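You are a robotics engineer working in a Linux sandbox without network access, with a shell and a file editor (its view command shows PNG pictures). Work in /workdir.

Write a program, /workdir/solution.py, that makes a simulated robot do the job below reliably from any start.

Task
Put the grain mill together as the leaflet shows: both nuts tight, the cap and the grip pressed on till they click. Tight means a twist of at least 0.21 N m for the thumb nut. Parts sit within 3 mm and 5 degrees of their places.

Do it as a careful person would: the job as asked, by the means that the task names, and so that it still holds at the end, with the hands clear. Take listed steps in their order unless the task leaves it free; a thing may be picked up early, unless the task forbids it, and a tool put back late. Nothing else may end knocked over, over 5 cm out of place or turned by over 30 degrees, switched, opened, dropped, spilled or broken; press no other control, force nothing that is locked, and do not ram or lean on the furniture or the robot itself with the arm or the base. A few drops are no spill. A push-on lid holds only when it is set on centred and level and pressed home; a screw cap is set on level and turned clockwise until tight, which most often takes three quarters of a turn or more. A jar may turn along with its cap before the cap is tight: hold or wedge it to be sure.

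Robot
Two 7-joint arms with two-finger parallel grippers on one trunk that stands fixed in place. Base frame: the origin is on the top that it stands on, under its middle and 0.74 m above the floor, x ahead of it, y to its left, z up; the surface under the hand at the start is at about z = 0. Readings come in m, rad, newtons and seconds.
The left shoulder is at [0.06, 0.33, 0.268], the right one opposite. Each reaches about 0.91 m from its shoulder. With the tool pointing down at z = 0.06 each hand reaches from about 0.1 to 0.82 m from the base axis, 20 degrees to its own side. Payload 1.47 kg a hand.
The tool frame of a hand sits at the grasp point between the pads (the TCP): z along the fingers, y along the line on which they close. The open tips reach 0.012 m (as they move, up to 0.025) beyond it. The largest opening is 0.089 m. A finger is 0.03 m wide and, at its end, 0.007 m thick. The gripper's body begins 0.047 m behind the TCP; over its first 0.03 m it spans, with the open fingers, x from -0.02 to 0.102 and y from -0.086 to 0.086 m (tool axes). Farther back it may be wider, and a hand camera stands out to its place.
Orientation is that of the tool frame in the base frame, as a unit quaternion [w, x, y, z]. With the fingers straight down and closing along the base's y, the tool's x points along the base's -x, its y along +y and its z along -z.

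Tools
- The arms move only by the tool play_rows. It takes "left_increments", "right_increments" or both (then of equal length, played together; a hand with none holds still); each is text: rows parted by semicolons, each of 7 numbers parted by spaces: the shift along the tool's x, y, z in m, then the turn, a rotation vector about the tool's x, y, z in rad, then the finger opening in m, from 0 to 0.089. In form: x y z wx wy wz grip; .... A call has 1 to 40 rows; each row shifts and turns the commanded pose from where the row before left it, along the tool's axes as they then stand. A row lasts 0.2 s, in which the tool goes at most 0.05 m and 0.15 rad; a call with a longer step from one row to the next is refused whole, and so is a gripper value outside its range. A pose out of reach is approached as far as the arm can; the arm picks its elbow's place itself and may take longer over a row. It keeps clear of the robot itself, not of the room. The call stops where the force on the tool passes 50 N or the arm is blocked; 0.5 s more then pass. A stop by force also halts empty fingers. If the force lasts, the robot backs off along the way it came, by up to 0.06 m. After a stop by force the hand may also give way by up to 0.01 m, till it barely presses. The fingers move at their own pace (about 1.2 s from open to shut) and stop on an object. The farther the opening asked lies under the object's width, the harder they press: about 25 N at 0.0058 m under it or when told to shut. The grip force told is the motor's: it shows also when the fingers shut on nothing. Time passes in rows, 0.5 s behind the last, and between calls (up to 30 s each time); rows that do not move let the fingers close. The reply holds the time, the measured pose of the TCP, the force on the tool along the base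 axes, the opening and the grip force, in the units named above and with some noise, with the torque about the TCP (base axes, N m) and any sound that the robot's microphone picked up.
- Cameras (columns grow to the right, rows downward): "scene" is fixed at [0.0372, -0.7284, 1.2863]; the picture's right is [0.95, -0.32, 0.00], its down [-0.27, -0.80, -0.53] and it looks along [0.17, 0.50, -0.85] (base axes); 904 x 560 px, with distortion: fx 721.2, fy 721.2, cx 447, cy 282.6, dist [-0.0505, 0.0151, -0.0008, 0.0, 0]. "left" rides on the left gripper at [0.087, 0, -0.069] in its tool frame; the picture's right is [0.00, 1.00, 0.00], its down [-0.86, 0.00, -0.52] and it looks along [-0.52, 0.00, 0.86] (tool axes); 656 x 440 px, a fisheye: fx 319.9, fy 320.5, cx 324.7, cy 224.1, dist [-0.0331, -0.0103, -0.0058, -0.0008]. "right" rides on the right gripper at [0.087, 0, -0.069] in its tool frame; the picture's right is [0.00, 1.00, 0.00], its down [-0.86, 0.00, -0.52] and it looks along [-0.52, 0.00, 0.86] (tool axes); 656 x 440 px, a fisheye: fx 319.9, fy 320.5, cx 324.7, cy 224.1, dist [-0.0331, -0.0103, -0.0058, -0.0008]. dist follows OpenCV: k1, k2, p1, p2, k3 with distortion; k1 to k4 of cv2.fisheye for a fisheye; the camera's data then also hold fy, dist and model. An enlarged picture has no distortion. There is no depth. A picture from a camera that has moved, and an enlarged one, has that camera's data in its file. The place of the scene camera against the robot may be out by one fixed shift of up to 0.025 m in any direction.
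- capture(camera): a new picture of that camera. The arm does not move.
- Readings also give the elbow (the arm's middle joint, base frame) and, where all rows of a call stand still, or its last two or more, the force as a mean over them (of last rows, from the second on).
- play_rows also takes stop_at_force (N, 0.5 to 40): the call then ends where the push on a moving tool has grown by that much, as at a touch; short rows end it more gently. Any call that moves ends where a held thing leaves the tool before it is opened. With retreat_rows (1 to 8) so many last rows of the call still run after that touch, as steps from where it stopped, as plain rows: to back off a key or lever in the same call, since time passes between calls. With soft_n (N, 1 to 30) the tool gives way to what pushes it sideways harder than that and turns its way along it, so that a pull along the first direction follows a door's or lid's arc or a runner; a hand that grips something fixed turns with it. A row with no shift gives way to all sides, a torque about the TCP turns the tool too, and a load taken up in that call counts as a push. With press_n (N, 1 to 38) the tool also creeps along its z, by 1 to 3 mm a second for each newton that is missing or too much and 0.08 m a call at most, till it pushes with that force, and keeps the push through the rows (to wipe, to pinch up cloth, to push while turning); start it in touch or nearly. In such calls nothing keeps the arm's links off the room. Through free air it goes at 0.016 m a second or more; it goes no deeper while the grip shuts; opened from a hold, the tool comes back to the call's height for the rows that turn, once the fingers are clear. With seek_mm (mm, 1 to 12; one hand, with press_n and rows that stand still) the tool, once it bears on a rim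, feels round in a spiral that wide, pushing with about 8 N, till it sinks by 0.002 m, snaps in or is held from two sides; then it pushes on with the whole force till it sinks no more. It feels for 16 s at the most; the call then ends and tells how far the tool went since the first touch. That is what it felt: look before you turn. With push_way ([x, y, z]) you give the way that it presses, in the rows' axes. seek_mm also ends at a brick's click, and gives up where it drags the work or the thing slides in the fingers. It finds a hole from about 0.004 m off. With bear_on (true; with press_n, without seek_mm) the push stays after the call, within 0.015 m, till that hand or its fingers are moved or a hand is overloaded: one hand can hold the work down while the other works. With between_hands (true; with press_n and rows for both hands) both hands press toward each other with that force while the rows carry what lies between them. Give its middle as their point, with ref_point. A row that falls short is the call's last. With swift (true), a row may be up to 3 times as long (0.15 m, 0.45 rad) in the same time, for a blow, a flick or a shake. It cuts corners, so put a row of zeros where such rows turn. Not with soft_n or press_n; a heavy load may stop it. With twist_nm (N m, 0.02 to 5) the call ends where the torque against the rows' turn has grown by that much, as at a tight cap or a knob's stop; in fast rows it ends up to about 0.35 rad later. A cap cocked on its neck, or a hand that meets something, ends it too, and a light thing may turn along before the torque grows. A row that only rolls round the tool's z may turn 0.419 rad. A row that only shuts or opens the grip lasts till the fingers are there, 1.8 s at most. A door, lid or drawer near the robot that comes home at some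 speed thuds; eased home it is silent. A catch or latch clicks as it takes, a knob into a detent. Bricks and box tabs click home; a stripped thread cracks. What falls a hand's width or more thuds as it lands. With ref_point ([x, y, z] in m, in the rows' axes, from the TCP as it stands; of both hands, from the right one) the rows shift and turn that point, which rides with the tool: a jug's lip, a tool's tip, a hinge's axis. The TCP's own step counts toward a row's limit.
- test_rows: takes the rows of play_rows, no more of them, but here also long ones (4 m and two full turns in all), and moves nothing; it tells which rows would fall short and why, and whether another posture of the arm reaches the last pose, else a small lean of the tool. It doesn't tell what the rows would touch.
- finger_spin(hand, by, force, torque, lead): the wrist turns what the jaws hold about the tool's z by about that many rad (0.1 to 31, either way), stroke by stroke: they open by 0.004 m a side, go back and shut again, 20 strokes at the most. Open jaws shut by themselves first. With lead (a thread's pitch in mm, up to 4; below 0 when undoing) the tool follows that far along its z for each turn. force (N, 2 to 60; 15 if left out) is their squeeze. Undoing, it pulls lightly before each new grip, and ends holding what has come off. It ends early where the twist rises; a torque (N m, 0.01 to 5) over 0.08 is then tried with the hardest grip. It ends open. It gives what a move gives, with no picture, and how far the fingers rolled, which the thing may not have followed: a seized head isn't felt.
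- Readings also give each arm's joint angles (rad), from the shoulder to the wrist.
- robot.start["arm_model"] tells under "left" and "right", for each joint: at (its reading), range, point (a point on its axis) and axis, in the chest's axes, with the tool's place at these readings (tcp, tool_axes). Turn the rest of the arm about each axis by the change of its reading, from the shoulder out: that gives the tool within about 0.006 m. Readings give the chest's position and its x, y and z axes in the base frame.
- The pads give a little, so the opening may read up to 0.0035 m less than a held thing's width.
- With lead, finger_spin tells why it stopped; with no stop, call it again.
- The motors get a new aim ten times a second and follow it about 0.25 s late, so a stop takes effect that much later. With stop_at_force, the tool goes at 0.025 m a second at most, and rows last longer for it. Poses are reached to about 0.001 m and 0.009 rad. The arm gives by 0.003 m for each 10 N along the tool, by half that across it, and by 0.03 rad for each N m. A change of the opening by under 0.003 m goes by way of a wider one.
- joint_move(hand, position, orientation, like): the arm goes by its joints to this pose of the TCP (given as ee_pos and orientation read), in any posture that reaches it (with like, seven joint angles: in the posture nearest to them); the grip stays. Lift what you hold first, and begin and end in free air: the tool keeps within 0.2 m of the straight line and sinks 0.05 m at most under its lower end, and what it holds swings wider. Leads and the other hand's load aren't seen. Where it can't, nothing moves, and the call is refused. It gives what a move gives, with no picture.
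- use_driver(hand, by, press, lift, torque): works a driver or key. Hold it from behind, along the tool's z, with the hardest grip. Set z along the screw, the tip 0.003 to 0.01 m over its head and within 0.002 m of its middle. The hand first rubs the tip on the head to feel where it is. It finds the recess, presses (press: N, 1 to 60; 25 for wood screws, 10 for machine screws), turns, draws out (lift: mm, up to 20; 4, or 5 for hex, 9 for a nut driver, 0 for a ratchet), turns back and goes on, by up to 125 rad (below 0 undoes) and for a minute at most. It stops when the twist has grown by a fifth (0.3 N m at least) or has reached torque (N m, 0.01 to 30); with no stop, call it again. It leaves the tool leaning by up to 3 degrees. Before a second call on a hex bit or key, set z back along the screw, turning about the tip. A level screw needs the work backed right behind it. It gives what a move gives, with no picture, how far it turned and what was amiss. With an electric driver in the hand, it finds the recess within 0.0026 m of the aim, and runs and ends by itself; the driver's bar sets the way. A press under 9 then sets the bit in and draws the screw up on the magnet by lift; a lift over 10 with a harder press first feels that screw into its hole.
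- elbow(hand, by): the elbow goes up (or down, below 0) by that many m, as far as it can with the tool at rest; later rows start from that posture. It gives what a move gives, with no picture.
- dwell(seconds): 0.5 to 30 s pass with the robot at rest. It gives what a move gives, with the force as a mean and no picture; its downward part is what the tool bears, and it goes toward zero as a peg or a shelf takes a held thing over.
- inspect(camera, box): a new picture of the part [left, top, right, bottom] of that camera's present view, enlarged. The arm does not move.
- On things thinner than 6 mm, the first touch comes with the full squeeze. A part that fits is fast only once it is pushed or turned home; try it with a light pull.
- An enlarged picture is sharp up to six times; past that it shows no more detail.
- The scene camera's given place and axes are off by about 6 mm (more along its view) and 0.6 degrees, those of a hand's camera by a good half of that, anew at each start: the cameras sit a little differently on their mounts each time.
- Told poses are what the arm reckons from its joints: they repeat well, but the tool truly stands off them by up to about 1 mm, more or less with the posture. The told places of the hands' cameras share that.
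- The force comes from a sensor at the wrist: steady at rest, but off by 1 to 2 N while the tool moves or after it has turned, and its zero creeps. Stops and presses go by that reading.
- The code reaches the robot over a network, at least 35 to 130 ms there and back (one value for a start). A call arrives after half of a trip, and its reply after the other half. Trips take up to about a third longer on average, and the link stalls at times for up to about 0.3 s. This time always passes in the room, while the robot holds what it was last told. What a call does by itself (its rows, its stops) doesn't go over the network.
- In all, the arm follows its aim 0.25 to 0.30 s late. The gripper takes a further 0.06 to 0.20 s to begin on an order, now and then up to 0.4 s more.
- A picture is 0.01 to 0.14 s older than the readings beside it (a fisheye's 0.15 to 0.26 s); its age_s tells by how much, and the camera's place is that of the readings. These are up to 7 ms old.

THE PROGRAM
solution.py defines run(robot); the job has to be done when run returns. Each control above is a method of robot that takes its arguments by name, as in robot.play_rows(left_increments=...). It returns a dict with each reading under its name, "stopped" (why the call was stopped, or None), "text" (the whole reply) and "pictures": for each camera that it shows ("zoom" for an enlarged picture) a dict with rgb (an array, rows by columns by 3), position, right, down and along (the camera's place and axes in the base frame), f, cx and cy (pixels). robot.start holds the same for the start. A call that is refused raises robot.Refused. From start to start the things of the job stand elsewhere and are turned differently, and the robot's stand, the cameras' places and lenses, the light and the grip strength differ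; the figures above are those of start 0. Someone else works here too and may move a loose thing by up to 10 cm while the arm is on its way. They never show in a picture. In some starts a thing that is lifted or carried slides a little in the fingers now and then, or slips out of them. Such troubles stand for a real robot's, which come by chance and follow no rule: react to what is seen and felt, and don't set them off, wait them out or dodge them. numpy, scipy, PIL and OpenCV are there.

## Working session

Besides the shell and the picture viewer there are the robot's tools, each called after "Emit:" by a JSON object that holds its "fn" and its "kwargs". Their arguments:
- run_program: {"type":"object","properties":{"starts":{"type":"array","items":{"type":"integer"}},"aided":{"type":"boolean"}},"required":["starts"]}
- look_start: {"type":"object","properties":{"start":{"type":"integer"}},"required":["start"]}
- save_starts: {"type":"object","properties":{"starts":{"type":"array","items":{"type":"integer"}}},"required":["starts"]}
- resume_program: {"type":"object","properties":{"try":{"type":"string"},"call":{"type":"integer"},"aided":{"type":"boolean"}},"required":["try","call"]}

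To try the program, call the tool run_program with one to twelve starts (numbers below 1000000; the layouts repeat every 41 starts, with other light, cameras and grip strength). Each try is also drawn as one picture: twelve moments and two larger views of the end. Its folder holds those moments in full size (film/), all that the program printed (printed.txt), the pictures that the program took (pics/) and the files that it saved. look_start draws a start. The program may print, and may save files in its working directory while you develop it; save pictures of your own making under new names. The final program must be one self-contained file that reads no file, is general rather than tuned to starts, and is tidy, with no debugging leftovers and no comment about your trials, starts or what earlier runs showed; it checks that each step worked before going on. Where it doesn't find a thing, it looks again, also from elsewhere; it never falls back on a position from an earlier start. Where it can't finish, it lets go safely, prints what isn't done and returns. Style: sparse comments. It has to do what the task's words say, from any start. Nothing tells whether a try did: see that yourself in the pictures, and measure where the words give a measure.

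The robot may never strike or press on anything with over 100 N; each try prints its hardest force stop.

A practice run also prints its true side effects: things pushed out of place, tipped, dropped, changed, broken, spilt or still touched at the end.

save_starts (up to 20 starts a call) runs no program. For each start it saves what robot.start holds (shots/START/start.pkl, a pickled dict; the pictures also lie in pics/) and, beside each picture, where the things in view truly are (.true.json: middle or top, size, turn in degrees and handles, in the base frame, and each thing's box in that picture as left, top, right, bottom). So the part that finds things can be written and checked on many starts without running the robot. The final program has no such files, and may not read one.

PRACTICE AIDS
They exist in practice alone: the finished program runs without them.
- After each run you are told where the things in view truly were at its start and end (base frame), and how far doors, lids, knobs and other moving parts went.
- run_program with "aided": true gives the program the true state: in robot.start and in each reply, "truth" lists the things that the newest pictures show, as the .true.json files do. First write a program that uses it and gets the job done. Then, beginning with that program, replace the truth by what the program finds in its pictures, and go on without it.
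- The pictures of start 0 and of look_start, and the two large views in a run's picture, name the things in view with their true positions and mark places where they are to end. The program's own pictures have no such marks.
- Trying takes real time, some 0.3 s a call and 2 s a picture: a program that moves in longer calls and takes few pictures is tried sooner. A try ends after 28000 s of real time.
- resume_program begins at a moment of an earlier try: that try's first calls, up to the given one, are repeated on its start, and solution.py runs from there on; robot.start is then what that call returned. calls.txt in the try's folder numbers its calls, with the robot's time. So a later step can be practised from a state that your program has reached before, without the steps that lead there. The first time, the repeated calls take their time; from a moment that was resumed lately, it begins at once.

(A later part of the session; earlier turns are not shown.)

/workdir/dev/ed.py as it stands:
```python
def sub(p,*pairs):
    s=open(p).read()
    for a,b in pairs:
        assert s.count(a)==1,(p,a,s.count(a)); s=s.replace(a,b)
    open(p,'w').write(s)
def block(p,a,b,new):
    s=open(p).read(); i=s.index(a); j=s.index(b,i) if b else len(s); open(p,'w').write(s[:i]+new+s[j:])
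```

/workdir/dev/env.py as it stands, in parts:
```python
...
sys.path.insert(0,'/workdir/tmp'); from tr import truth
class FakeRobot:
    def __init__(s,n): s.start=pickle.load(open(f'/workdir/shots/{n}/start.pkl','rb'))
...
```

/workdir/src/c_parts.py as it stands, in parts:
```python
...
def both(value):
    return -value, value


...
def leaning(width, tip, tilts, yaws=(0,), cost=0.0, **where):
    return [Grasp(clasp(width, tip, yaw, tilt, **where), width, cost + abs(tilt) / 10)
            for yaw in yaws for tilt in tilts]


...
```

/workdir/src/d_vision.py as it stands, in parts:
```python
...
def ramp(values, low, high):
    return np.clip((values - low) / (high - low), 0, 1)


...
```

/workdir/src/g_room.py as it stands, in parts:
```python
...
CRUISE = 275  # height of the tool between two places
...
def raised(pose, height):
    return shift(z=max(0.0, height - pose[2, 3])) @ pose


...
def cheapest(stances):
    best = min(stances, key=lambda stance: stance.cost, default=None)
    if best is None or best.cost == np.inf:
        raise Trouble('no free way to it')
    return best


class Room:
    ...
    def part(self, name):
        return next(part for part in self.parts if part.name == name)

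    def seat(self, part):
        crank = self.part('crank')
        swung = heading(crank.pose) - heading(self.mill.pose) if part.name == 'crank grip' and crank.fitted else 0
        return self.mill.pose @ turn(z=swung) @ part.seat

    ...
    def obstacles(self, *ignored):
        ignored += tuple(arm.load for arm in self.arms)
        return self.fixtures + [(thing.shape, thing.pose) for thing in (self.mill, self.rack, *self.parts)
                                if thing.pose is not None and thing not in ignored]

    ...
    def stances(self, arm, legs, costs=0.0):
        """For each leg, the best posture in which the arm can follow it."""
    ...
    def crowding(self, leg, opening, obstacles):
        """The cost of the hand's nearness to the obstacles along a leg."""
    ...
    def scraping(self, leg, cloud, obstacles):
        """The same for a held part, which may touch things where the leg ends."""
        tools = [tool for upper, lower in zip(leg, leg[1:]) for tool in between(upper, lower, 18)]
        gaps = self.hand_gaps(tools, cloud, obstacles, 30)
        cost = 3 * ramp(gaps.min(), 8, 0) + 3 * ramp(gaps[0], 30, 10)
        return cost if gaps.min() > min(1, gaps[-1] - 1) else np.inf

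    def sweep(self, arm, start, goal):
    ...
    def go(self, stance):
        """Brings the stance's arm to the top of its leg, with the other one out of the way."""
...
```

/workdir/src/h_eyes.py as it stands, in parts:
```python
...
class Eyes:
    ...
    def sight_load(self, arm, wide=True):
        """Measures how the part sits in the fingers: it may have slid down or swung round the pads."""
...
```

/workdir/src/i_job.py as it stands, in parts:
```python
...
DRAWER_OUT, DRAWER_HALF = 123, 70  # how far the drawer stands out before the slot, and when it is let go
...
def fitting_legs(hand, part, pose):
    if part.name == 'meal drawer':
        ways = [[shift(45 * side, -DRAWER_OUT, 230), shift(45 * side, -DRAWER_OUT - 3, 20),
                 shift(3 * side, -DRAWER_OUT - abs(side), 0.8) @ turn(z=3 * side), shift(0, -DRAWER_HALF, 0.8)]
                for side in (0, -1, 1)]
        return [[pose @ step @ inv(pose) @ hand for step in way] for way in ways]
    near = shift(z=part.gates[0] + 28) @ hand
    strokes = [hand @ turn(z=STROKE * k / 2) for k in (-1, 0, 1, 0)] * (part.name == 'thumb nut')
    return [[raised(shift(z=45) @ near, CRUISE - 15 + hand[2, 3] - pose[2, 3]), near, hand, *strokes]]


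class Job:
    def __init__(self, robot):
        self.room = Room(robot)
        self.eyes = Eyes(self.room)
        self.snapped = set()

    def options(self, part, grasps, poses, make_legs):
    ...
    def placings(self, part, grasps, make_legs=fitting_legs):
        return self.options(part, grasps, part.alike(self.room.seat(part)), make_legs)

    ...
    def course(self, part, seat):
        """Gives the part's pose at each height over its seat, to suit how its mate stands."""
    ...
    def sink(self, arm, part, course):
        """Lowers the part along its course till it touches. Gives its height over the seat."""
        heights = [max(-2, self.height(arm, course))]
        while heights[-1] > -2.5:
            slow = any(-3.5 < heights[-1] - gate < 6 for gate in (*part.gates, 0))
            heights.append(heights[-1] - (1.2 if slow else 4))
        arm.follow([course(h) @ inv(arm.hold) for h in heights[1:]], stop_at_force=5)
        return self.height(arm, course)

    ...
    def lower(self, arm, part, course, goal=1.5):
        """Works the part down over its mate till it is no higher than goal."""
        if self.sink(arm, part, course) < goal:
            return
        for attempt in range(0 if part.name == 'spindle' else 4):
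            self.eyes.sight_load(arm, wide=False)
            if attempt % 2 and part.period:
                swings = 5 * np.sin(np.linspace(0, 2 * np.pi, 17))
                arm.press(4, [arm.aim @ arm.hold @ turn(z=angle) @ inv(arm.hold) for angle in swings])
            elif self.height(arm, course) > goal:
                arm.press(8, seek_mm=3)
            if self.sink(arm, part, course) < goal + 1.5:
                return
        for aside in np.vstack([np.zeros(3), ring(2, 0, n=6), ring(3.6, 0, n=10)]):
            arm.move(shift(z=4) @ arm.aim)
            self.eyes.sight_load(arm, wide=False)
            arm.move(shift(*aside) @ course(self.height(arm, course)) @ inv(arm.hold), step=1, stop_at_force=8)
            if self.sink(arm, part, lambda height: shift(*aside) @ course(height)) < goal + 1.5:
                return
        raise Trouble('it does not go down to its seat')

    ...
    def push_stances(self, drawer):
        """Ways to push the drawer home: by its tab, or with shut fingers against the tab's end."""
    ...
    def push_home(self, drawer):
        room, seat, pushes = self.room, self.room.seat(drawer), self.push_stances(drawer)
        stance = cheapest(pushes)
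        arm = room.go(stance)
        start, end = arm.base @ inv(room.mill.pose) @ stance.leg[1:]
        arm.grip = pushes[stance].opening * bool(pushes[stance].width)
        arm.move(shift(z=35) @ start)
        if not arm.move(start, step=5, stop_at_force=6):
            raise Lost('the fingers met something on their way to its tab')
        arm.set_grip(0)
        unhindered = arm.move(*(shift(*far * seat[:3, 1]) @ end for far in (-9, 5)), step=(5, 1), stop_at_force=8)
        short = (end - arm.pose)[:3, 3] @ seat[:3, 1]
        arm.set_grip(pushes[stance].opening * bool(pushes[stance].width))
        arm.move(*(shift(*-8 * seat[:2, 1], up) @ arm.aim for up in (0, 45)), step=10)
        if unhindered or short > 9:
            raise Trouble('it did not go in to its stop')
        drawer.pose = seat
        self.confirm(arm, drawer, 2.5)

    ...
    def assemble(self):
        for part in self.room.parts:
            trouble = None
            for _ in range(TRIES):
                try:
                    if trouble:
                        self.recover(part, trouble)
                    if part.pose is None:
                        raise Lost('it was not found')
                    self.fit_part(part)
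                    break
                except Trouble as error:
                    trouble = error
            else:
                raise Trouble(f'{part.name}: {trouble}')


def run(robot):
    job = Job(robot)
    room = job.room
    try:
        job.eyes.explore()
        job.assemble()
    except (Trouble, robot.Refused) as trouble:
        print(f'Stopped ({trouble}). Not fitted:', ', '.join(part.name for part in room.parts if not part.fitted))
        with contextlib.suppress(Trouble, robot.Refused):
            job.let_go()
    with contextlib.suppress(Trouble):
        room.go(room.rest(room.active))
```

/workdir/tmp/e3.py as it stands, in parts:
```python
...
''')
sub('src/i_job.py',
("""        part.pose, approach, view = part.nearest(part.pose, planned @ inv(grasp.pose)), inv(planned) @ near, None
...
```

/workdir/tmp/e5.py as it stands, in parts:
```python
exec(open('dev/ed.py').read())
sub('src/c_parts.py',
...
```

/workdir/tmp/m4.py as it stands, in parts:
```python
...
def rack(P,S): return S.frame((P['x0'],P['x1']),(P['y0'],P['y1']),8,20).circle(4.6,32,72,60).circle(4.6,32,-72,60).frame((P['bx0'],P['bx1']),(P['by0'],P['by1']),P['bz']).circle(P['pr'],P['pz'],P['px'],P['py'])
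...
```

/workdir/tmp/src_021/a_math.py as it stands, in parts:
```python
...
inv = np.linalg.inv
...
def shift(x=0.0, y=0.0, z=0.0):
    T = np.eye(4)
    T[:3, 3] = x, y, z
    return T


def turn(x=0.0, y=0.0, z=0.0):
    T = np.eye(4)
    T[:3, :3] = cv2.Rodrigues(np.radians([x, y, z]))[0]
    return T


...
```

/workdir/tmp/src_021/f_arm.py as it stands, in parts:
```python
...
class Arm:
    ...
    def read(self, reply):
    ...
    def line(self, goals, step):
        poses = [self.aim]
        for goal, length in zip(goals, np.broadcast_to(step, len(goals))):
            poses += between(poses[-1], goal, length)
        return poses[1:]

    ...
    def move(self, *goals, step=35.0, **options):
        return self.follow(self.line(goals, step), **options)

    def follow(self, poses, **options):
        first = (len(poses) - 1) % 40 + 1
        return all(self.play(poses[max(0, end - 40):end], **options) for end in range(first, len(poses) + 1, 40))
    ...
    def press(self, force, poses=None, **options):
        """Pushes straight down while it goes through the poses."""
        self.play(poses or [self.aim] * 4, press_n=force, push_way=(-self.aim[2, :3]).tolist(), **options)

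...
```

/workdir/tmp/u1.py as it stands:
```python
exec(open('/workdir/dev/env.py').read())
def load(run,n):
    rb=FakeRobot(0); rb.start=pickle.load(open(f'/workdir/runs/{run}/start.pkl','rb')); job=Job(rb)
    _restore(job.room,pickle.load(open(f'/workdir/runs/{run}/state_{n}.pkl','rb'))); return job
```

View /workdir/tmp/a.png

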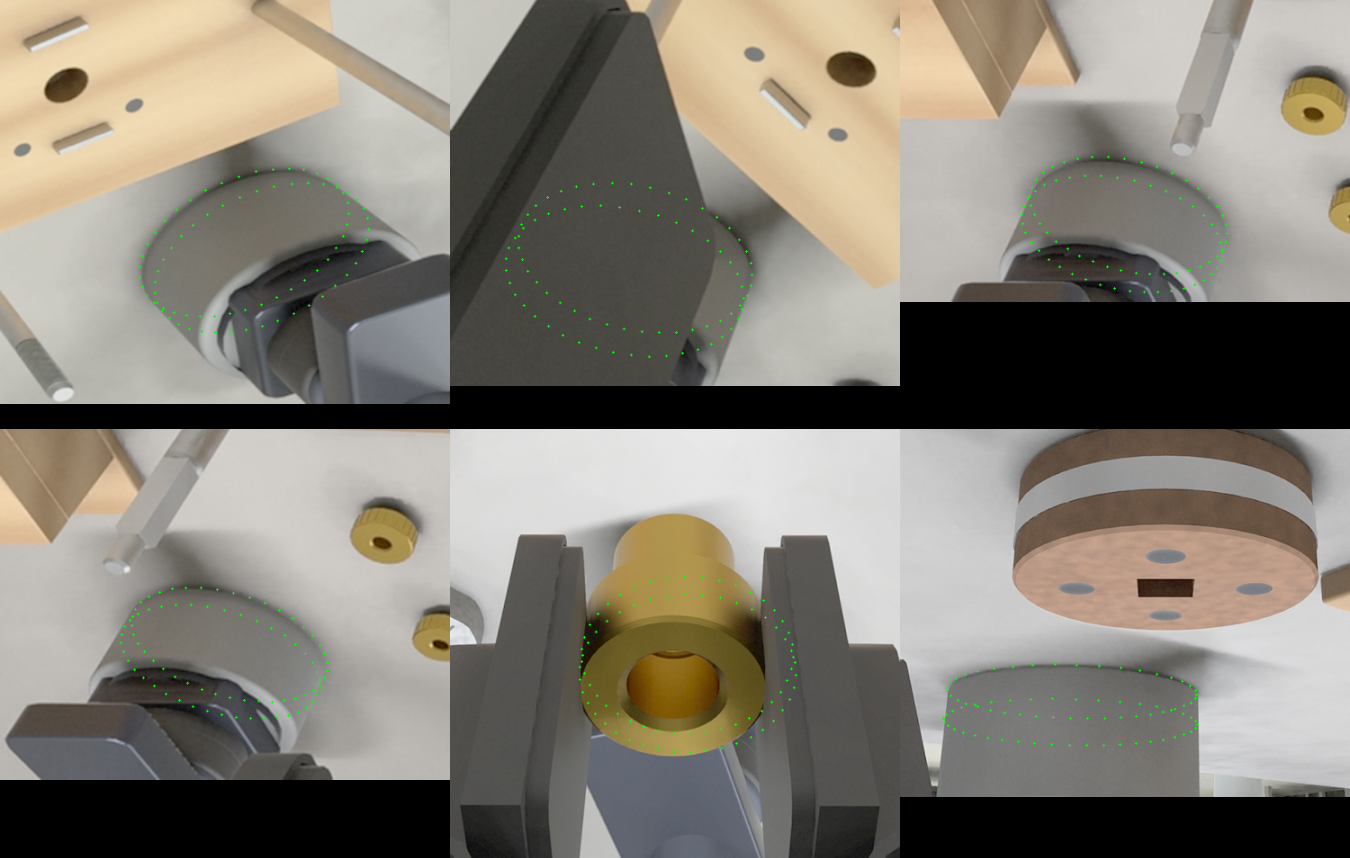

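```bash
cd /workdir; cat > tmp/e1.py <<'E'
exec(open('dev/ed.py').read())
sub('src/i_job.py',
("""        ways = [[shift(45 * side, -DRAWER_OUT, 230), shift(45 * side, -DRAWER_OUT - 3, 20),
                 shift(3 * side, -DRAWER_OUT - abs(side), 0.8) @ turn(z=3 * side), shift(0, -DRAWER_HALF, 0.8)]
                for side in (0, -1, 1)]
""","""        ways = [[shift(aside, -DRAWER_OUT, 230), shift(aside, -DRAWER_OUT - 3, 20),
                 shift(slant, -DRAWER_OUT - abs(slant) / 3, 0.8) @ turn(z=slant), shift(0, -DRAWER_HALF, 0.8)]
                for aside, slant in ((0, 0), (-12, -3), (12, 3), (-45, -3), (45, 3))]
"""),
("""        arm.follow([course(h) @ inv(arm.hold) for h in heights[1:]], stop_at_force=5)
""","""        arm.move(*(course(height) @ inv(arm.hold) for height in heights[1:]), step=5, stop_at_force=5)
"""),
("""                arm.press(8, seek_mm=3)
""","""                arm.press(8, seek_mm=3)
            self.eyes.sight_load(arm, wide=False)
"""),
("for far in (-9, 5)), step=(5, 1)","for far in (-9, 9)), step=(5, 1)"),
("""        self.snapped = set()
""","""        self.snapped, self.mishaps = set(), (Trouble, robot.Refused, ValueError)
"""),
("                except Trouble as error:","                except self.mishaps as error:"),
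("    except (Trouble, robot.Refused) as trouble:","    except job.mishaps as trouble:"),
("        with contextlib.suppress(Trouble, robot.Refused):","        with contextlib.suppress(*job.mishaps):"),
("    with contextlib.suppress(Trouble):\n        room.go(room.rest","    with contextlib.suppress(*job.mishaps):\n        room.go(room.rest"),
)
sub('src/f_arm.py',
("""        return self.follow(self.line(goals, step), **options)

    def follow(self, poses, **options):
""","""        poses = self.line(goals, step)
"""))
sub('src/g_room.py',
("""        cost = 3 * ramp(gaps.min(), 8, 0) + 3 * ramp(gaps[0], 30, 10)
        return cost if gaps.min() > min(1, gaps[-1] - 1) else np.inf
""","""        least = gaps.min() + max(0, 2 - gaps[-1])
        cost = 3 * ramp(gaps.min(), 8, 0) + 3 * ramp(gaps[0], 30, 10) + 20 * ramp(least, 1.5, -0.5)
        return cost if least > -0.5 else np.inf
"""))
E
python tmp/e1.py; grep -n 'follow' src/*.py dev/*.py tmp/stress2.py tmp/pa.py
cat > tmp/u5.py <<'E'
exec(open('/workdir/tmp/u1.py').read())
job=load('022_start44',81); room=job.room; part=room.parts[0]
for p in room.parts: p.pose=None
room.rack.pose=None; room.fixtures=room.fixtures[:3]
for x in map(int,sys.argv[1:]):
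  for y in (-165,-115,-65,-15,35,85,135,185):
    o=[]
    for dx,dy in ((0,0),(-1,-np.sign(y))):
        room.mill.pose=shift(x+dx,y+dy)@turn(z=-90); t=time.time()
        pl=job.placings(part,part.grasps)
        for a in room.arms:
            c=[(s.cost,g.width,s) for (b,g),s in pl.items() if b is a]
            if c:
                b=min(c,key=lambda c:c[0]); o.append(f'{a.side[0]} n{len(c)} c{b[0]:.0f} w{b[1]:.0f} aside{b[2].leg[1][1,3]-b[2].leg[-1][1,3]:.0f}')
        o.append('|')
    print(x,y,*o,'push',round(min(s.cost for s in job.push_stances(part)),1),f'{time.time()-t:.1f}s',flush=True)
E
(python tmp/u5.py 158 258 358 > tmp/o1 & python tmp/u5.py 208 308 408 > tmp/o2; wait); sort -s -n -k1,1 tmp/o1 tmp/o2
```

```text
src/g_room.py:128:        """For each leg, the best posture in which the arm can follow it."""
src/g_room.py:210:            following, path = dijkstra(lengths, indices=1, return_predecessors=True)[1], [0]
src/g_room.py:211:            while following[path[-1]] >= 0:
src/g_room.py:212:                path.append(following[path[-1]])
dev/hooks.py:130:        _log('TROUBLE', part.name, repr(trouble), [f.name for f in _tb.extract_tb(trouble.__traceback__) if f.name not in ('new', 'assemble', 'fit_part', '<genexpr>', 'follow')])Traceback (most recent call last):
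  File "/workdir/tmp/u5.py", line 2, in <module>
    job=load('022_start44',81); room=job.room; part=room.parts[0]
  File "<string>", line 3, in load
  File "/workdir/src/i_job.py", line 35, in __init__
    self.snapped, self.mishaps = set(), (Trouble, robot.Refused, ValueError)
                                                  ^^^^^^^^^^^^^
AttributeError: 'FakeRobot' object has no attribute 'Refused'
Traceback (most recent call last):
  File "/workdir/tmp/u5.py", line 2, in <module>
    job=load('022_start44',81); room=job.room; part=room.parts[0]
  File "<string>", line 3, in load
  File "/workdir/src/i_job.py", line 35, in __init__
    self.snapped, self.mishaps = set(), (Trouble, robot.Refused, ValueError)
                                                  ^^^^^^^^^^^^^
AttributeError: 'FakeRobot' object has no attribute 'Refused'
```

```bash
cd /workdir; sed -i 's/^class FakeRobot:/class FakeRobot:\n    class Refused(Exception): pass/' dev/env.py; (python tmp/u5.py 158 258 358 > tmp/o1 & python tmp/u5.py 208 308 408 > tmp/o2; wait); sort -s -n -k1,1 tmp/o1 tmp/o2
```

```text
158 -165 l n2 c11 w4 aside12 r n7 c16 w80 aside12 | l n2 c11 w4 aside12 r n7 c16 w80 aside12 | push inf 3.9s
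158 -115 r n2 c17 w4 aside12 | r n2 c17 w4 aside12 | push 17.4 2.4s
158 -65 | | push inf 0.8s
158 -15 | | push inf 0.6s
158 35 | | push inf 0.9s
158 85 | | push 16.9 2.1s
158 135 l n5 c18 w80 aside12 | l n5 c19 w80 aside12 | push inf 4.0s
158 185 l n2 c17 w4 aside-12 | l n3 c17 w4 aside-12 | push 15.5 3.3s
208 -165 r n4 c17 w4 aside12 | r n4 c17 w4 aside0 | push inf 3.9s
208 -115 r n2 c20 w4 aside12 | r n2 c20 w4 aside12 | push 13.9 2.9s
208 -65 | | push 18.0 1.6s
208 -15 | | push inf 0.9s
208 35 | | push inf 0.8s
208 85 l n4 c19 w4 aside12 | l n4 c19 w4 aside12 | push 12.6 2.6s
208 135 l n1 c22 w80 aside0 | l n2 c19 w80 aside12 | push inf 4.8s
208 185 l n2 c19 w4 aside-12 | l n2 c19 w4 aside-12 | push 14.0 3.5s
258 -165 l n2 c8 w4 aside45 r n4 c19 w4 aside0 | l n2 c8 w4 aside45 r n4 c18 w4 aside0 | push inf 3.3s
258 -115 l n4 c5 w80 aside45 r n4 c9 w4 aside12 | l n4 c5 w80 aside45 r n4 c8 w4 aside-0 | push 16.2 3.4s
258 -65 l n5 c4 w80 aside-0 r n9 c6 w80 aside-0 | l n5 c5 w80 aside-0 r n9 c7 w80 aside-0 | push 7.5 3.7s
258 -15 l n2 c8 w80 aside-45 r n3 c10 w4 aside-45 | l n2 c16 w80 aside-45 r n3 c18 w4 aside-45 | push 6.9 2.0s
258 35 l n4 c7 w4 aside12 r n4 c5 w80 aside12 | l n4 c7 w4 aside12 r n4 c5 w80 aside12 | push 6.7 1.7s
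258 85 l n9 c7 w4 aside-0 r n5 c4 w80 aside-45 | l n9 c7 w4 aside-0 r n5 c5 w80 aside-45 | push 9.7 4.7s
258 135 l n4 c10 w4 aside-12 r n4 c6 w4 aside-45 | l n4 c10 w4 aside-12 r n4 c6 w4 aside-45 | push 15.7 4.5s
258 185 l n1 c23 w4 aside-12 | | push 13.7 3.0s
308 -165 l n6 c6 w4 aside45 r n6 c11 w4 aside12 | l n6 c6 w4 aside45 r n6 c11 w4 aside12 | push 10.6 5.1s
308 -115 l n10 c3 w80 aside45 r n10 c8 w4 aside-0 | l n10 c3 w80 aside45 r n10 c8 w4 aside-0 | push 9.3 6.2s
308 -65 l n9 c2 w80 aside-0 r n11 c5 w80 aside-0 | l n9 c2 w80 aside-0 r n11 c5 w80 aside-0 | push 1.8 3.7s
308 -15 l n5 c3 w80 aside-12 r n5 c4 w80 aside-0 | l n4 c3 w80 aside-12 r n4 c4 w80 aside-0 | push 1.2 1.8s
308 35 l n6 c4 w80 aside0 r n6 c2 w80 aside12 | l n6 c4 w80 aside0 r n6 c2 w80 aside12 | push 0.6 2.2s
308 85 l n14 c6 w80 aside-0 r n10 c2 w80 aside-12 | l n13 c6 w80 aside-0 r n9 c2 w80 aside-12 | push 3.7 3.5s
308 135 l n10 c8 w4 aside-12 r n9 c4 w80 aside-45 | l n12 c8 w4 aside-12 r n9 c4 w80 aside-45 | push 9.8 5.3s
308 185 r n2 c7 w4 aside-45 | r n2 c7 w4 aside-45 | push 12.4 3.6s
358 -165 l n12 c4 w80 aside45 r n8 c8 w4 aside12 | l n12 c4 w80 aside45 r n8 c8 w4 aside12 | push 10.2 4.3s
358 -115 l n18 c3 w80 aside-0 r n14 c5 w80 aside12 | l n18 c3 w80 aside-0 r n14 c5 w80 aside12 | push 3.7 3.9s
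358 -65 l n15 c2 w80 aside-0 r n15 c4 w80 aside-0 | l n15 c2 w80 aside-0 r n15 c4 w80 aside-0 | push 0.3 3.8s
358 -15 l n12 c2 w80 aside-0 r n12 c3 w80 aside-0 | l n12 c2 w80 aside-0 r n12 c3 w80 aside-0 | push 0.8 4.1s
358 35 l n13 c4 w80 aside0 r n13 c2 w80 aside0 | l n12 c4 w80 aside0 r n12 c2 w80 aside0 | push 0.3 4.4s
358 85 l n17 c5 w80 aside-0 r n17 c2 w80 aside-0 | l n17 c5 w80 aside-0 r n17 c2 w80 aside-0 | push 1.4 4.6s
358 135 l n14 c7 w80 aside-12 r n14 c3 w80 aside-12 | l n14 c7 w80 aside-12 r n14 c3 w80 aside-12 | push 6.7 5.4s
358 185 l n2 c10 w4 aside-12 r n7 c5 w80 aside-45 | l n2 c10 w4 aside-12 r n9 c5 w80 aside-45 | push 10.7 5.5s
408 -165 l n14 c3 w80 aside0 r n12 c6 w80 aside12 | l n14 c3 w80 aside0 r n12 c6 w80 aside12 | push 4.1 3.7s
408 -115 l n18 c3 w80 aside-0 r n18 c4 w80 aside-0 | l n18 c3 w80 aside-0 r n18 c4 w80 aside-0 | push 1.0 5.3s
408 -65 l n18 c2 w80 aside-0 r n18 c3 w80 aside-0 | l n18 c2 w80 aside-0 r n18 c3 w80 aside-0 | push 0.2 3.9s
408 -15 l n18 c2 w80 aside-0 r n18 c2 w80 aside-0 | l n18 c2 w80 aside-0 r n18 c2 w80 aside-0 | push 0.2 4.3s
408 35 l n18 c3 w80 aside0 r n18 c2 w80 aside0 | l n18 c3 w80 aside0 r n18 c2 w80 aside0 | push 0.2 4.3s
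408 85 l n18 c3 w80 aside-0 r n18 c2 w80 aside-0 | l n18 c3 w80 aside-0 r n18 c2 w80 aside-0 | push 0.3 3.6s
408 135 l n14 c4 w80 aside0 r n14 c3 w80 aside0 | l n14 c4 w80 aside0 r n14 c3 w80 aside0 | push 2.2 3.6s
408 185 l n10 c7 w80 aside-12 r n10 c3 w80 aside0 | l n10 c7 w80 aside-12 r n10 c3 w80 aside0 | push 4.8 3.8s
```

```bash
cd /workdir; sed -n 40,60p src/c_parts.py; cat src/e_kin.py; cat > tmp/u6.py <<'E'
exec(open('/workdir/tmp/u1.py').read())
job=load('022_start44',81); room=job.room; part=room.parts[0]
for p in room.parts: p.pose=None
room.rack.pose=None; room.fixtures=room.fixtures[:3]
for x,y in ((208,135),(258,-165),(208,85),(258,-115)):
    room.mill.pose=shift(x,y)@turn(z=-90); seat=room.seat(part); print(x,y)
    for yaw,tilt in itertools.product((0,180,90,-90,45,135,-45,-135),(0,-25,25,-45,45,-60,60)):
        push=leaning(0, 26, (tilt,), (yaw,), 3, y=-83.6 - 7, inset=1)[0]
        start=seat @ shift(0, -DRAWER_HALF - 11) @ push.pose; end=seat@push.pose
        o=[]
        for leg in ([shift(z=35)@start,start,end],[raised(start,CRUISE),start,end],[raised(shift(60)@start,CRUISE),shift(z=35)@start,start,end],[raised(shift(40,-y/2)@start,CRUISE),shift(z=35)@start,start,end]):
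            c=room.crowding(leg,push.opening,room.obstacles(part))
            o.append([float(round(c,1))]+[float(round(room.stances(a,[leg])[0].cost,1)) for a in room.arms])
        if min(o[0][1:])<np.inf and o[0][0]<np.inf: print('  ',yaw,tilt,o)
E
python tmp/u6.py
```

```text
def clasp(width, tip, yaw=0.0, tilt=0.0, x=0.0, y=0.0, inset=9.0):
    """Tool pose for gripping round the upright line at x, y, the fingers' lowest corner at height tip."""
    hand = hand_at((x, y, tip), yaw, tilt) @ shift(-15 * np.sign(tilt), 0, -tip_reach(width))
    return shift(*apply(turn(z=yaw), (-inset * np.sign(tilt), 0, 0))) @ hand


@dataclass(eq=False)
class Grasp:
    pose: np.ndarray
    width: float
    cost: float = 0.0
    rest: np.ndarray = None  # how the part lies once it is set down, if not in the usual way

    @property
    def opening(self):
        return min(OPEN, round(self.width + 12))


# ---------------------------------------------------------------- the parts
# The mill's frame lies on the table under the spindle: x along the rods, y away from the drawer.

# ---------------------------------------------------------------- kinematics

class Chain:
    """An arm's joints. All methods work on batches."""

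    def __init__(self, start, side):
        model = start['arm_model'][side]
        chest = shift(*np.multiply(start['chest position'], 1000))
        self.at = np.array(model['at'])
        self.low, self.high = np.array(model['range']).T
        self.axes = unit(np.array(model['axis']))
        self.points = apply(chest, np.multiply(model['point'], 1000))
        self.tool = chest @ shift(*np.multiply(model['tcp'], 1000))
        self.tool[:3, :3] = np.transpose(model['tool_axes'])
        self.skews = np.array([np.cross(np.eye(3), a) for a in self.axes])
        self.shoulder = self.points[0]

    def links(self, q):
        d = (np.atleast_2d(q) - self.at)[:, :, None, None]
        steps = np.tile(np.eye(4), (len(d), 7, 1, 1))
        steps[..., :3, :3] += np.sin(d) * self.skews + (1 - np.cos(d)) * (self.skews @ self.skews)
        steps[..., :3, 3] = self.points - (steps[..., :3, :3] @ self.points[:, :, None])[..., 0]
        for i in range(1, 7):
            steps[:, i] = steps[:, i - 1] @ steps[:, i]
        return steps

    def forward(self, q):
        """The tool's pose, and each joint's point and axis."""
        links = self.links(q)
        points = (links[..., :3, :3] @ self.points[:, :, None])[..., 0] + links[..., :3, 3]
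        return links[:, 6] @ self.tool, points, (links[..., :3, :3] @ self.axes[:, :, None])[..., 0]

    def solve(self, poses, q, rounds=25, keep_swivel=True):
        """Joint angles near q for the poses, and how far (rad) they are from a limit; -1 if out of reach."""
        q = np.array(q, float)
        for _ in range(rounds):
            tool, points, axes = self.forward(q)
            spin = Rotation.from_matrix(poses[:, :3, :3] @ tool[:, :3, :3].transpose(0, 2, 1)).as_rotvec()
            error = np.c_[(poses[:, :3, 3] - tool[:, :3, 3]) / 300, spin]
            J = np.concatenate([np.cross(axes, tool[:, None, :3, 3] - points) / 300, axes], 2)
            J[:, 2] *= not keep_swivel
            step = (J @ np.linalg.solve(J.transpose(0, 2, 1) @ J + 1e-3 * np.eye(6), error[..., None]))[..., 0]
            q += step / np.maximum(1, abs(step).max(1, keepdims=True) / 0.4)
            q[:, 3] = q[:, 3].clip(0.5, 3.4)
        q[:, ::2] = wrap(q[:, ::2], 2 * np.pi)
        room = np.minimum(np.minimum(q - self.low, self.high - q).min(1), q[:, 3] - 0.6)
        return q, np.where(abs(error).max(1) < 2e-3, room, -1)

    def postures(self, poses, swivel):
        """Elbow-up solutions with the third joint set to swivel."""
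        sign = np.sign(self.axes[0, 2])
        wrist = poses[:, :3, 3] - 247 * poses[:, :3, 2] - self.shoulder
        bearing = np.arctan2(wrist[:, 1], wrist[:, 0])
        q = np.tile([0, -0.1, 0, 2.1, 0, 1.1, 0], (len(poses), 1))
        q[:, 0], q[:, 2] = sign * bearing - swivel, swivel
        q[:, 6] = sign * (bearing - np.arctan2(poses[:, 1, 1], poses[:, 0, 1]) - np.pi / 2)
        return self.solve(poses, q)


208 135
   90 -25 [[0.0, inf, 4.4], [0.0, inf, inf], [0.0, inf, inf], [0.0, inf, 4.1]]
   90 25 [[6.3, inf, 5.6], [6.3, inf, inf], [6.3, inf, inf], [6.3, inf, inf]]
   90 -45 [[7.2, 6.7, 4.4], [7.2, 8.0, inf], [7.2, 7.1, inf], [7.2, 6.6, 4.4]]
   90 45 [[1.3, 9.6, inf], [1.3, 9.9, inf], [1.3, 10.5, inf], [5.8, inf, inf]]
   90 60 [[0.0, 6.6, 12.6], [0.0, 7.6, inf], [0.0, 8.6, inf], [inf, 8.3, inf]]
   -90 -25 [[6.3, inf, 6.2], [6.3, inf, inf], [6.3, inf, inf], [6.3, inf, inf]]
   -90 25 [[0.0, inf, 4.2], [0.0, inf, inf], [0.0, inf, inf], [0.0, inf, 4.0]]
   -90 -45 [[1.3, 10.0, inf], [1.3, 10.1, inf], [1.3, 10.7, inf], [5.5, inf, inf]]
   -90 -60 [[0.0, 9.7, 12.7], [0.0, 10.1, inf], [0.0, 11.5, inf], [7.5, 11.8, inf]]
258 -165
   180 -25 [[2.1, inf, 8.3], [2.1, inf, inf], [2.1, inf, 8.9], [2.1, inf, 8.3]]
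   90 -25 [[0.0, 4.6, inf], [0.0, inf, inf], [0.0, inf, inf], [0.0, inf, inf]]
   90 -45 [[7.2, 4.8, 7.1], [7.2, inf, inf], [7.2, inf, 7.0], [7.2, 4.9, 7.0]]
   90 60 [[0.0, 6.1, 11.0], [0.2, inf, inf], [0.2, inf, inf], [0.0, inf, 10.8]]
   -90 25 [[0.0, 4.4, inf], [0.0, inf, inf], [0.0, inf, inf], [0.0, inf, inf]]
   -90 -60 [[0.0, 8.4, 11.6], [0.2, inf, inf], [0.2, inf, inf], [0.0, inf, 11.3]]
208 85
   0 0 [[0.8, 11.1, 5.4], [0.8, 11.3, inf], [0.8, 11.0, inf], [0.8, 11.3, inf]]
   180 0 [[1.4, 7.2, inf], [1.4, 7.1, inf], [1.4, 6.9, inf], [1.4, 6.9, inf]]
258 -115
   0 0 [[0.8, 8.5, 12.7], [0.8, inf, 13.1], [0.8, inf, 12.7], [0.8, inf, 13.1]]
   180 0 [[0.8, 3.0, inf], [0.8, inf, inf], [0.8, inf, inf], [0.8, 4.2, inf]]
   90 0 [[0.0, 3.3, 12.8], [0.0, inf, 13.2], [0.0, inf, 12.9], [0.0, 3.2, 13.3]]
   90 -25 [[0.0, 3.5, 6.8], [0.0, inf, 6.8], [0.0, 4.5, 6.8], [0.0, 3.5, 6.8]]
   90 25 [[6.3, 5.3, 11.6], [6.3, inf, 11.8], [6.3, inf, 11.5], [6.3, inf, 11.6]]
   90 -45 [[7.2, 4.8, 6.5], [7.2, inf, 6.5], [7.2, 4.7, 6.5], [7.2, 4.8, 6.5]]
   90 45 [[1.3, inf, 9.1], [1.3, inf, 9.2], [1.3, inf, 9.0], [1.3, inf, inf]]
   90 60 [[1.4, inf, 8.4], [1.4, inf, 8.7], [1.4, inf, 8.7], [inf, inf, inf]]
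   -90 0 [[0.0, 3.3, 12.9], [0.0, inf, 13.3], [0.0, inf, 13.0], [0.0, 3.1, 13.4]]
   -90 -25 [[6.3, 5.5, 11.8], [6.3, inf, 11.9], [6.3, inf, 11.6], [6.3, inf, 11.6]]
   -90 25 [[0.0, 3.3, 6.6], [0.0, inf, 6.6], [0.0, 4.4, 6.6], [0.0, 3.3, 6.6]]
   -90 -45 [[1.3, inf, 9.4], [1.3, inf, 9.4], [1.3, inf, 9.2], [1.3, inf, inf]]
   -90 -60 [[1.4, inf, 10.7], [1.4, inf, 10.7], [1.4, inf, 10.5], [inf, inf, inf]]
   45 0 [[1.0, 3.7, 12.7], [1.0, inf, 13.1], [1.0, inf, 12.8], [1.0, 4.3, 13.2]]
   135 0 [[1.0, 3.2, 12.9], [1.0, inf, 13.3], [1.0, inf, 13.0], [1.0, 3.0, 13.4]]
   -45 0 [[4.0, 3.4, 12.8], [4.0, inf, 13.2], [4.0, 3.2, 12.8], [4.0, 3.2, 13.3]]
   -135 0 [[4.0, 3.2, 13.0], [4.0, inf, 13.4], [4.0, inf, 13.1], [4.0, 3.0, 13.5]]
```

```bash
cd /workdir; cat > tmp/e2.py <<'E'
exec(open('dev/ed.py').read())
block('src/i_job.py',"    def push_stances(self, drawer):","        arm.grip = pushes[stance].opening * bool",'''    def push_stances(self, drawer):
        """Ways to push the drawer home: by its tab, or with shut fingers against the tab's end."""
        room, seat, tilts, cases = self.room, self.room.seat(drawer), (0, -25, 25, -45, 45), []
        for push in (*leaning(0, 26, tilts, (0, 180), 3, y=-83.6 - 7, inset=1),
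                     *leaning(0, 20, (0,), both(90), y=-83.6 - 15), *leaning(7.8, 13, tilts, both(90), y=-82)):
            start = seat @ shift(0, -DRAWER_HALF - 11 * (not push.width)) @ push.pose
            for top in (start, shift(40, -start[1, 3] / 2) @ start):
                leg = [raised(top, CRUISE), shift(z=35) @ start, start, seat @ push.pose]
                cases.append((push, leg, push.cost + room.crowding(leg, push.opening, room.obstacles(drawer))))
        pushes, legs, costs = zip(*cases)
        return {stance: push for arm in room.arms for stance, push in zip(room.stances(arm, legs, costs), pushes)}

    def push_home(self, drawer):
        room, seat, pushes = self.room, self.room.seat(drawer), self.push_stances(drawer)
        stance = cheapest(pushes)
        arm = room.go(stance)
        start, end = arm.base @ inv(room.mill.pose) @ stance.leg[2:]
''')
E
python tmp/e2.py; sed -n '/def push_stances/,/def stroke/p' src/i_job.py; sed -i 's/for dx,dy in ((0,0),(-1,-np.sign(y))):/for dx,dy in ((0,0),):/; s/pl=job.placings(part,part.grasps)/pl={}/; s/round(min(s.cost for s in job.push_stances(part)),1)/[(round(float(s.cost),1),s.arm.side[0],g.width,round(180-lean(g.pose))) for s,g in sorted(job.push_stances(part).items(),key=lambda i:i[0].cost)[:5]]/' tmp/u5.py;  (python tmp/u5.py 158 258 > tmp/o1 & python tmp/u5.py 208 308 > tmp/o2; wait); sort -s -n -k1,1 tmp/o1 tmp/o2
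```

```text
    def push_stances(self, drawer):
        """Ways to push the drawer home: by its tab, or with shut fingers against the tab's end."""
        room, seat, tilts, cases = self.room, self.room.seat(drawer), (0, -25, 25, -45, 45), []
        for push in (*leaning(0, 26, tilts, (0, 180), 3, y=-83.6 - 7, inset=1),
                     *leaning(0, 20, (0,), both(90), y=-83.6 - 15), *leaning(7.8, 13, tilts, both(90), y=-82)):
            start = seat @ shift(0, -DRAWER_HALF - 11 * (not push.width)) @ push.pose
            for top in (start, shift(40, -start[1, 3] / 2) @ start):
                leg = [raised(top, CRUISE), shift(z=35) @ start, start, seat @ push.pose]
                cases.append((push, leg, push.cost + room.crowding(leg, push.opening, room.obstacles(drawer))))
        pushes, legs, costs = zip(*cases)
        return {stance: push for arm in room.arms for stance, push in zip(room.stances(arm, legs, costs), pushes)}

    def push_home(self, drawer):
        room, seat, pushes = self.room, self.room.seat(drawer), self.push_stances(drawer)
        stance = cheapest(pushes)
        arm = room.go(stance)
        start, end = arm.base @ inv(room.mill.pose) @ stance.leg[2:]
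        arm.grip = pushes[stance].opening * bool(pushes[stance].width)
        arm.move(shift(z=35) @ start)
        if not arm.move(start, step=5, stop_at_force=6):
            raise Lost('the fingers met something on their way to its tab')
        arm.set_grip(0)
        unhindered = arm.move(*(shift(*far * seat[:3, 1]) @ end for far in (-9, 9)), step=(5, 1), stop_at_force=8)
        short = (end - arm.pose)[:3, 3] @ seat[:3, 1]
        arm.set_grip(pushes[stance].opening * bool(pushes[stance].width))
        arm.move(*(shift(*-8 * seat[:2, 1], up) @ arm.aim for up in (0, 45)), step=10)
        if unhindered or short > 9:
            raise Trouble('it did not go in to its stop')
        drawer.pose = seat
        self.confirm(arm, drawer, 2.5)

    def stroke(self, arm, part, course, sweep, step, torque):
158 -165 | push [(16.1, 'r', 7.8, 45), (16.1, 'r', 7.8, 45), (16.3, 'r', 7.8, 45), (16.4, 'r', 7.8, 45), (inf, 'l', 0, 0)] 1.2s
158 -115 | push [(12.7, 'l', 7.8, 0), (12.8, 'l', 7.8, 0), (16.7, 'r', 0, 0), (16.8, 'r', 7.8, 45), (17.0, 'r', 0, 0)] 1.6s
158 -65 | push [(inf, 'l', 0, 0), (inf, 'l', 0, 0), (inf, 'l', 0, 25), (inf, 'l', 0, 25), (inf, 'l', 0, 25)] 0.4s
158 -15 | push [(inf, 'l', 0, 0), (inf, 'l', 0, 0), (inf, 'l', 0, 25), (inf, 'l', 0, 25), (inf, 'l', 0, 25)] 0.2s
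158 35 | push [(inf, 'l', 0, 0), (inf, 'l', 0, 0), (inf, 'l', 0, 25), (inf, 'l', 0, 25), (inf, 'l', 0, 25)] 0.2s
158 85 | push [(16.3, 'l', 0, 0), (inf, 'l', 0, 0), (inf, 'l', 0, 25), (inf, 'l', 0, 25), (inf, 'l', 0, 25)] 0.8s
158 135 | push [(13.2, 'l', 7.8, 45), (13.9, 'l', 7.8, 45), (22.5, 'l', 7.8, 25), (22.8, 'l', 7.8, 25), (inf, 'l', 0, 0)] 1.5s
158 185 | push [(15.6, 'l', 0, 25), (16.6, 'l', 7.8, 45), (16.8, 'l', 7.8, 45), (18.0, 'l', 7.8, 45), (18.3, 'l', 7.8, 45)] 1.5s
208 -165 | push [(16.2, 'l', 0, 25), (19.3, 'r', 7.8, 45), (19.6, 'r', 7.8, 45), (20.7, 'r', 0, 25), (inf, 'l', 0, 0)] 1.3s
208 -115 | push [(6.0, 'l', 0, 0), (6.1, 'l', 0, 0), (6.7, 'l', 7.8, 0), (6.8, 'l', 7.8, 0), (8.1, 'l', 0, 0)] 1.4s
208 -65 | push [(16.8, 'r', 0, 0), (18.1, 'r', 0, 0), (inf, 'l', 0, 0), (inf, 'l', 0, 0), (inf, 'l', 0, 25)] 0.6s
208 -15 | push [(inf, 'l', 0, 0), (inf, 'l', 0, 0), (inf, 'l', 0, 25), (inf, 'l', 0, 25), (inf, 'l', 0, 25)] 0.2s
208 35 | push [(inf, 'l', 0, 0), (inf, 'l', 0, 0), (inf, 'l', 0, 25), (inf, 'l', 0, 25), (inf, 'l', 0, 25)] 0.3s
208 85 | push [(11.4, 'l', 0, 0), (11.6, 'l', 0, 0), (15.1, 'l', 0, 0), (15.1, 'l', 0, 0), (inf, 'l', 0, 25)] 0.8s
208 135 | push [(15.9, 'l', 7.8, 45), (16.1, 'l', 7.8, 45), (inf, 'l', 0, 0), (inf, 'l', 0, 0), (inf, 'l', 0, 25)] 1.2s
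208 185 | push [(13.2, 'l', 0, 25), (14.2, 'l', 0, 25), (14.9, 'r', 0, 25), (inf, 'l', 0, 0), (inf, 'l', 0, 0)] 2.1s
258 -165 | push [(15.9, 'r', 0, 25), (inf, 'l', 0, 0), (inf, 'l', 0, 0), (inf, 'l', 0, 25), (inf, 'l', 0, 25)] 1.3s
258 -115 | push [(3.1, 'l', 0, 0), (3.2, 'l', 0, 0), (6.4, 'l', 7.8, 0), (6.4, 'l', 7.8, 0), (7.9, 'l', 0, 0)] 1.4s
258 -65 | push [(5.4, 'l', 7.8, 0), (6.6, 'l', 7.8, 0), (8.3, 'r', 7.8, 0), (8.3, 'r', 7.8, 0), (10.3, 'l', 0, 0)] 1.0s
258 -15 | push [(5.6, 'l', 7.8, 0), (5.7, 'l', 7.8, 0), (6.4, 'r', 7.8, 0), (6.5, 'r', 7.8, 0), (inf, 'l', 0, 0)] 0.5s
258 35 | push [(5.4, 'r', 7.8, 0), (5.6, 'r', 7.8, 0), (6.9, 'l', 7.8, 0), (6.9, 'l', 7.8, 0), (inf, 'l', 0, 0)] 0.6s
258 85 | push [(4.6, 'r', 7.8, 0), (6.9, 'r', 0, 0), (9.7, 'l', 7.8, 0), (9.7, 'l', 7.8, 0), (10.0, 'l', 0, 0)] 1.0s
258 135 | push [(11.7, 'r', 0, 25), (14.9, 'l', 0, 25), (15.8, 'l', 0, 25), (17.2, 'l', 7.8, 45), (17.4, 'l', 7.8, 45)] 1.3s
258 185 | push [(11.8, 'l', 0, 25), (13.9, 'l', 0, 25), (15.5, 'r', 0, 25), (inf, 'l', 0, 0), (inf, 'l', 0, 0)] 1.3s
308 -165 | push [(10.6, 'r', 0, 25), (10.6, 'r', 0, 25), (11.6, 'l', 0, 25), (12.4, 'r', 0, 25), (13.3, 'r', 0, 25)] 1.2s
308 -115 | push [(2.5, 'l', 0, 0), (2.6, 'l', 0, 0), (5.2, 'l', 7.8, 0), (5.3, 'l', 7.8, 0), (7.1, 'l', 0, 0)] 1.4s
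308 -65 | push [(0.2, 'l', 0, 0), (0.3, 'l', 0, 0), (1.9, 'l', 0, 0), (2.0, 'l', 0, 0), (3.4, 'r', 0, 0)] 1.3s
308 -15 | push [(1.1, 'l', 0, 0), (1.1, 'l', 0, 0), (1.9, 'r', 0, 0), (1.9, 'r', 0, 0), (4.4, 'l', 7.8, 0)] 1.0s
308 35 | push [(0.6, 'r', 0, 0), (0.6, 'r', 0, 0), (2.4, 'l', 0, 0), (2.4, 'l', 0, 0), (3.8, 'r', 0, 0)] 1.3s
308 85 | push [(0.5, 'r', 0, 0), (0.6, 'r', 0, 0), (3.7, 'r', 7.8, 0), (3.8, 'r', 0, 0), (3.8, 'r', 7.8, 0)] 1.8s
308 135 | push [(4.4, 'r', 0, 0), (4.5, 'r', 0, 0), (6.7, 'r', 7.8, 0), (6.8, 'r', 7.8, 0), (9.8, 'l', 0, 25)] 2.2s
308 185 | push [(10.9, 'r', 0, 25), (11.3, 'l', 0, 25), (12.6, 'l', 0, 25), (15.1, 'l', 0, 25), (16.1, 'l', 0, 45)] 1.9s
```

```bash
cd /workdir; cat > tmp/u7.py <<'E'
exec(open('/workdir/tmp/u1.py').read())
job=load('022_start44',81); room=job.room
room.rack.pose=None; room.fixtures=room.fixtures[:3]
for xy in sys.argv[1:]:
    x,y=map(int,xy.split(',')); room.mill.pose=shift(x,y)@turn(z=-90); o=[]
    for p in room.parts: p.pose=None; p.fitted=False
    for part in room.parts:
        if part is not room.parts[0]:
            pl=job.placings(part,part.grasps)
            o.append(part.name.split()[-1][:4]+' '+'/'.join(f'{min([s.cost for (b,g),s in pl.items() if b is a],default=np.inf):.0f}' for a in room.arms))
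        part.pose=room.seat(part); part.fitted=True
    print(x,y,*o,flush=True)
E
(python tmp/u7.py 208,85 208,-115 208,135 258,-15 258,135 158,135 > tmp/o1 & python tmp/u7.py 258,-115 258,-165 408,-15 408,135 308,185 358,-165 > tmp/o2; wait); cat tmp/o1 tmp/o2
```

```text
208 85 bush 11/8 ston 8/5 spin 1/0 ston 2/3 worm 6/6 case 1/2 hopp 1/2 pill 8/7 pill 3/3 bar 5/4 nut 9/9 nut 5/5 cran 2/1 cap 2/1 grip 0/0
208 -115 bush 8/12 ston 5/8 spin 2/2 ston 3/2 worm 6/6 case 2/1 hopp 2/1 pill 3/4 pill inf/9 bar 5/6 nut 5/5 nut inf/10 cran 3/3 cap 3/3 grip 4/4
208 135 bush 12/8 ston 9/5 spin 2/3 ston 2/3 worm 6/7 case 2/2 hopp 1/2 pill 10/inf pill 4/3 bar 7/6 nut 12/inf nut 5/5 cran 4/3 cap 4/3 grip 0/0
258 -15 bush 8/8 ston 5/5 spin 0/0 ston 2/2 worm 6/6 case 2/2 hopp 1/1 pill 3/3 pill 3/4 bar 3/3 nut 5/5 nut 5/5 cran 1/1 cap 1/1 grip 0/0
258 135 bush 11/8 ston 8/5 spin 2/0 ston 2/3 worm 6/7 case 1/3 hopp 1/2 pill 8/7 pill 3/3 bar 5/3 nut 9/9 nut 5/5 cran 2/1 cap 2/1 grip 0/0
158 135 bush 15/10 ston 11/6 spin 3/5 ston 3/5 worm 7/7 case 3/5 hopp 2/2 pill 13/inf pill 5/4 bar 8/inf nut inf/inf nut 6/5 cran 5/8 cap 5/6 grip 0/0
258 -115 bush 8/11 ston 5/7 spin 0/1 ston 3/2 worm 6/6 case 3/1 hopp 2/1 pill 3/3 pill 6/7 bar 3/4 nut 5/5 nut 8/8 cran 1/2 cap 1/2 grip 1/2
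258 -165 bush 9/12 ston 6/9 spin 2/2 ston 4/2 worm 7/6 case 3/1 hopp 2/1 pill 3/4 pill 11/8 bar 5/6 nut 5/5 nut 10/10 cran 3/3 cap 3/3 grip 4/4
408 -15 bush 8/8 ston 5/5 spin 0/0 ston 2/2 worm 6/6 case 2/2 hopp 1/1 pill 3/4 pill 4/3 bar 3/3 nut 5/5 nut 6/5 cran 1/1 cap 1/1 grip 1/0
408 135 bush 8/9 ston 5/6 spin 0/3 ston 3/3 worm 6/6 case 2/2 hopp 2/1 pill 3/8 pill 3/4 bar 3/4 nut 5/8 nut 5/5 cran 1/2 cap 1/2 grip 0/1
308 185 bush 11/9 ston 7/6 spin 1/2 ston 2/7 worm 6/9 case 1/7 hopp 1/2 pill 6/8 pill 4/3 bar 5/4 nut 7/8 nut 5/5 cran 2/2 cap 2/2 grip 0/0
358 -165 bush 9/9 ston 6/6 spin 2/0 ston 4/2 worm 6/6 case 4/2 hopp 1/1 pill 4/3 pill 8/4 bar 4/3 nut 5/5 nut 9/5 cran 2/1 cap 2/1 grip inf/0
```

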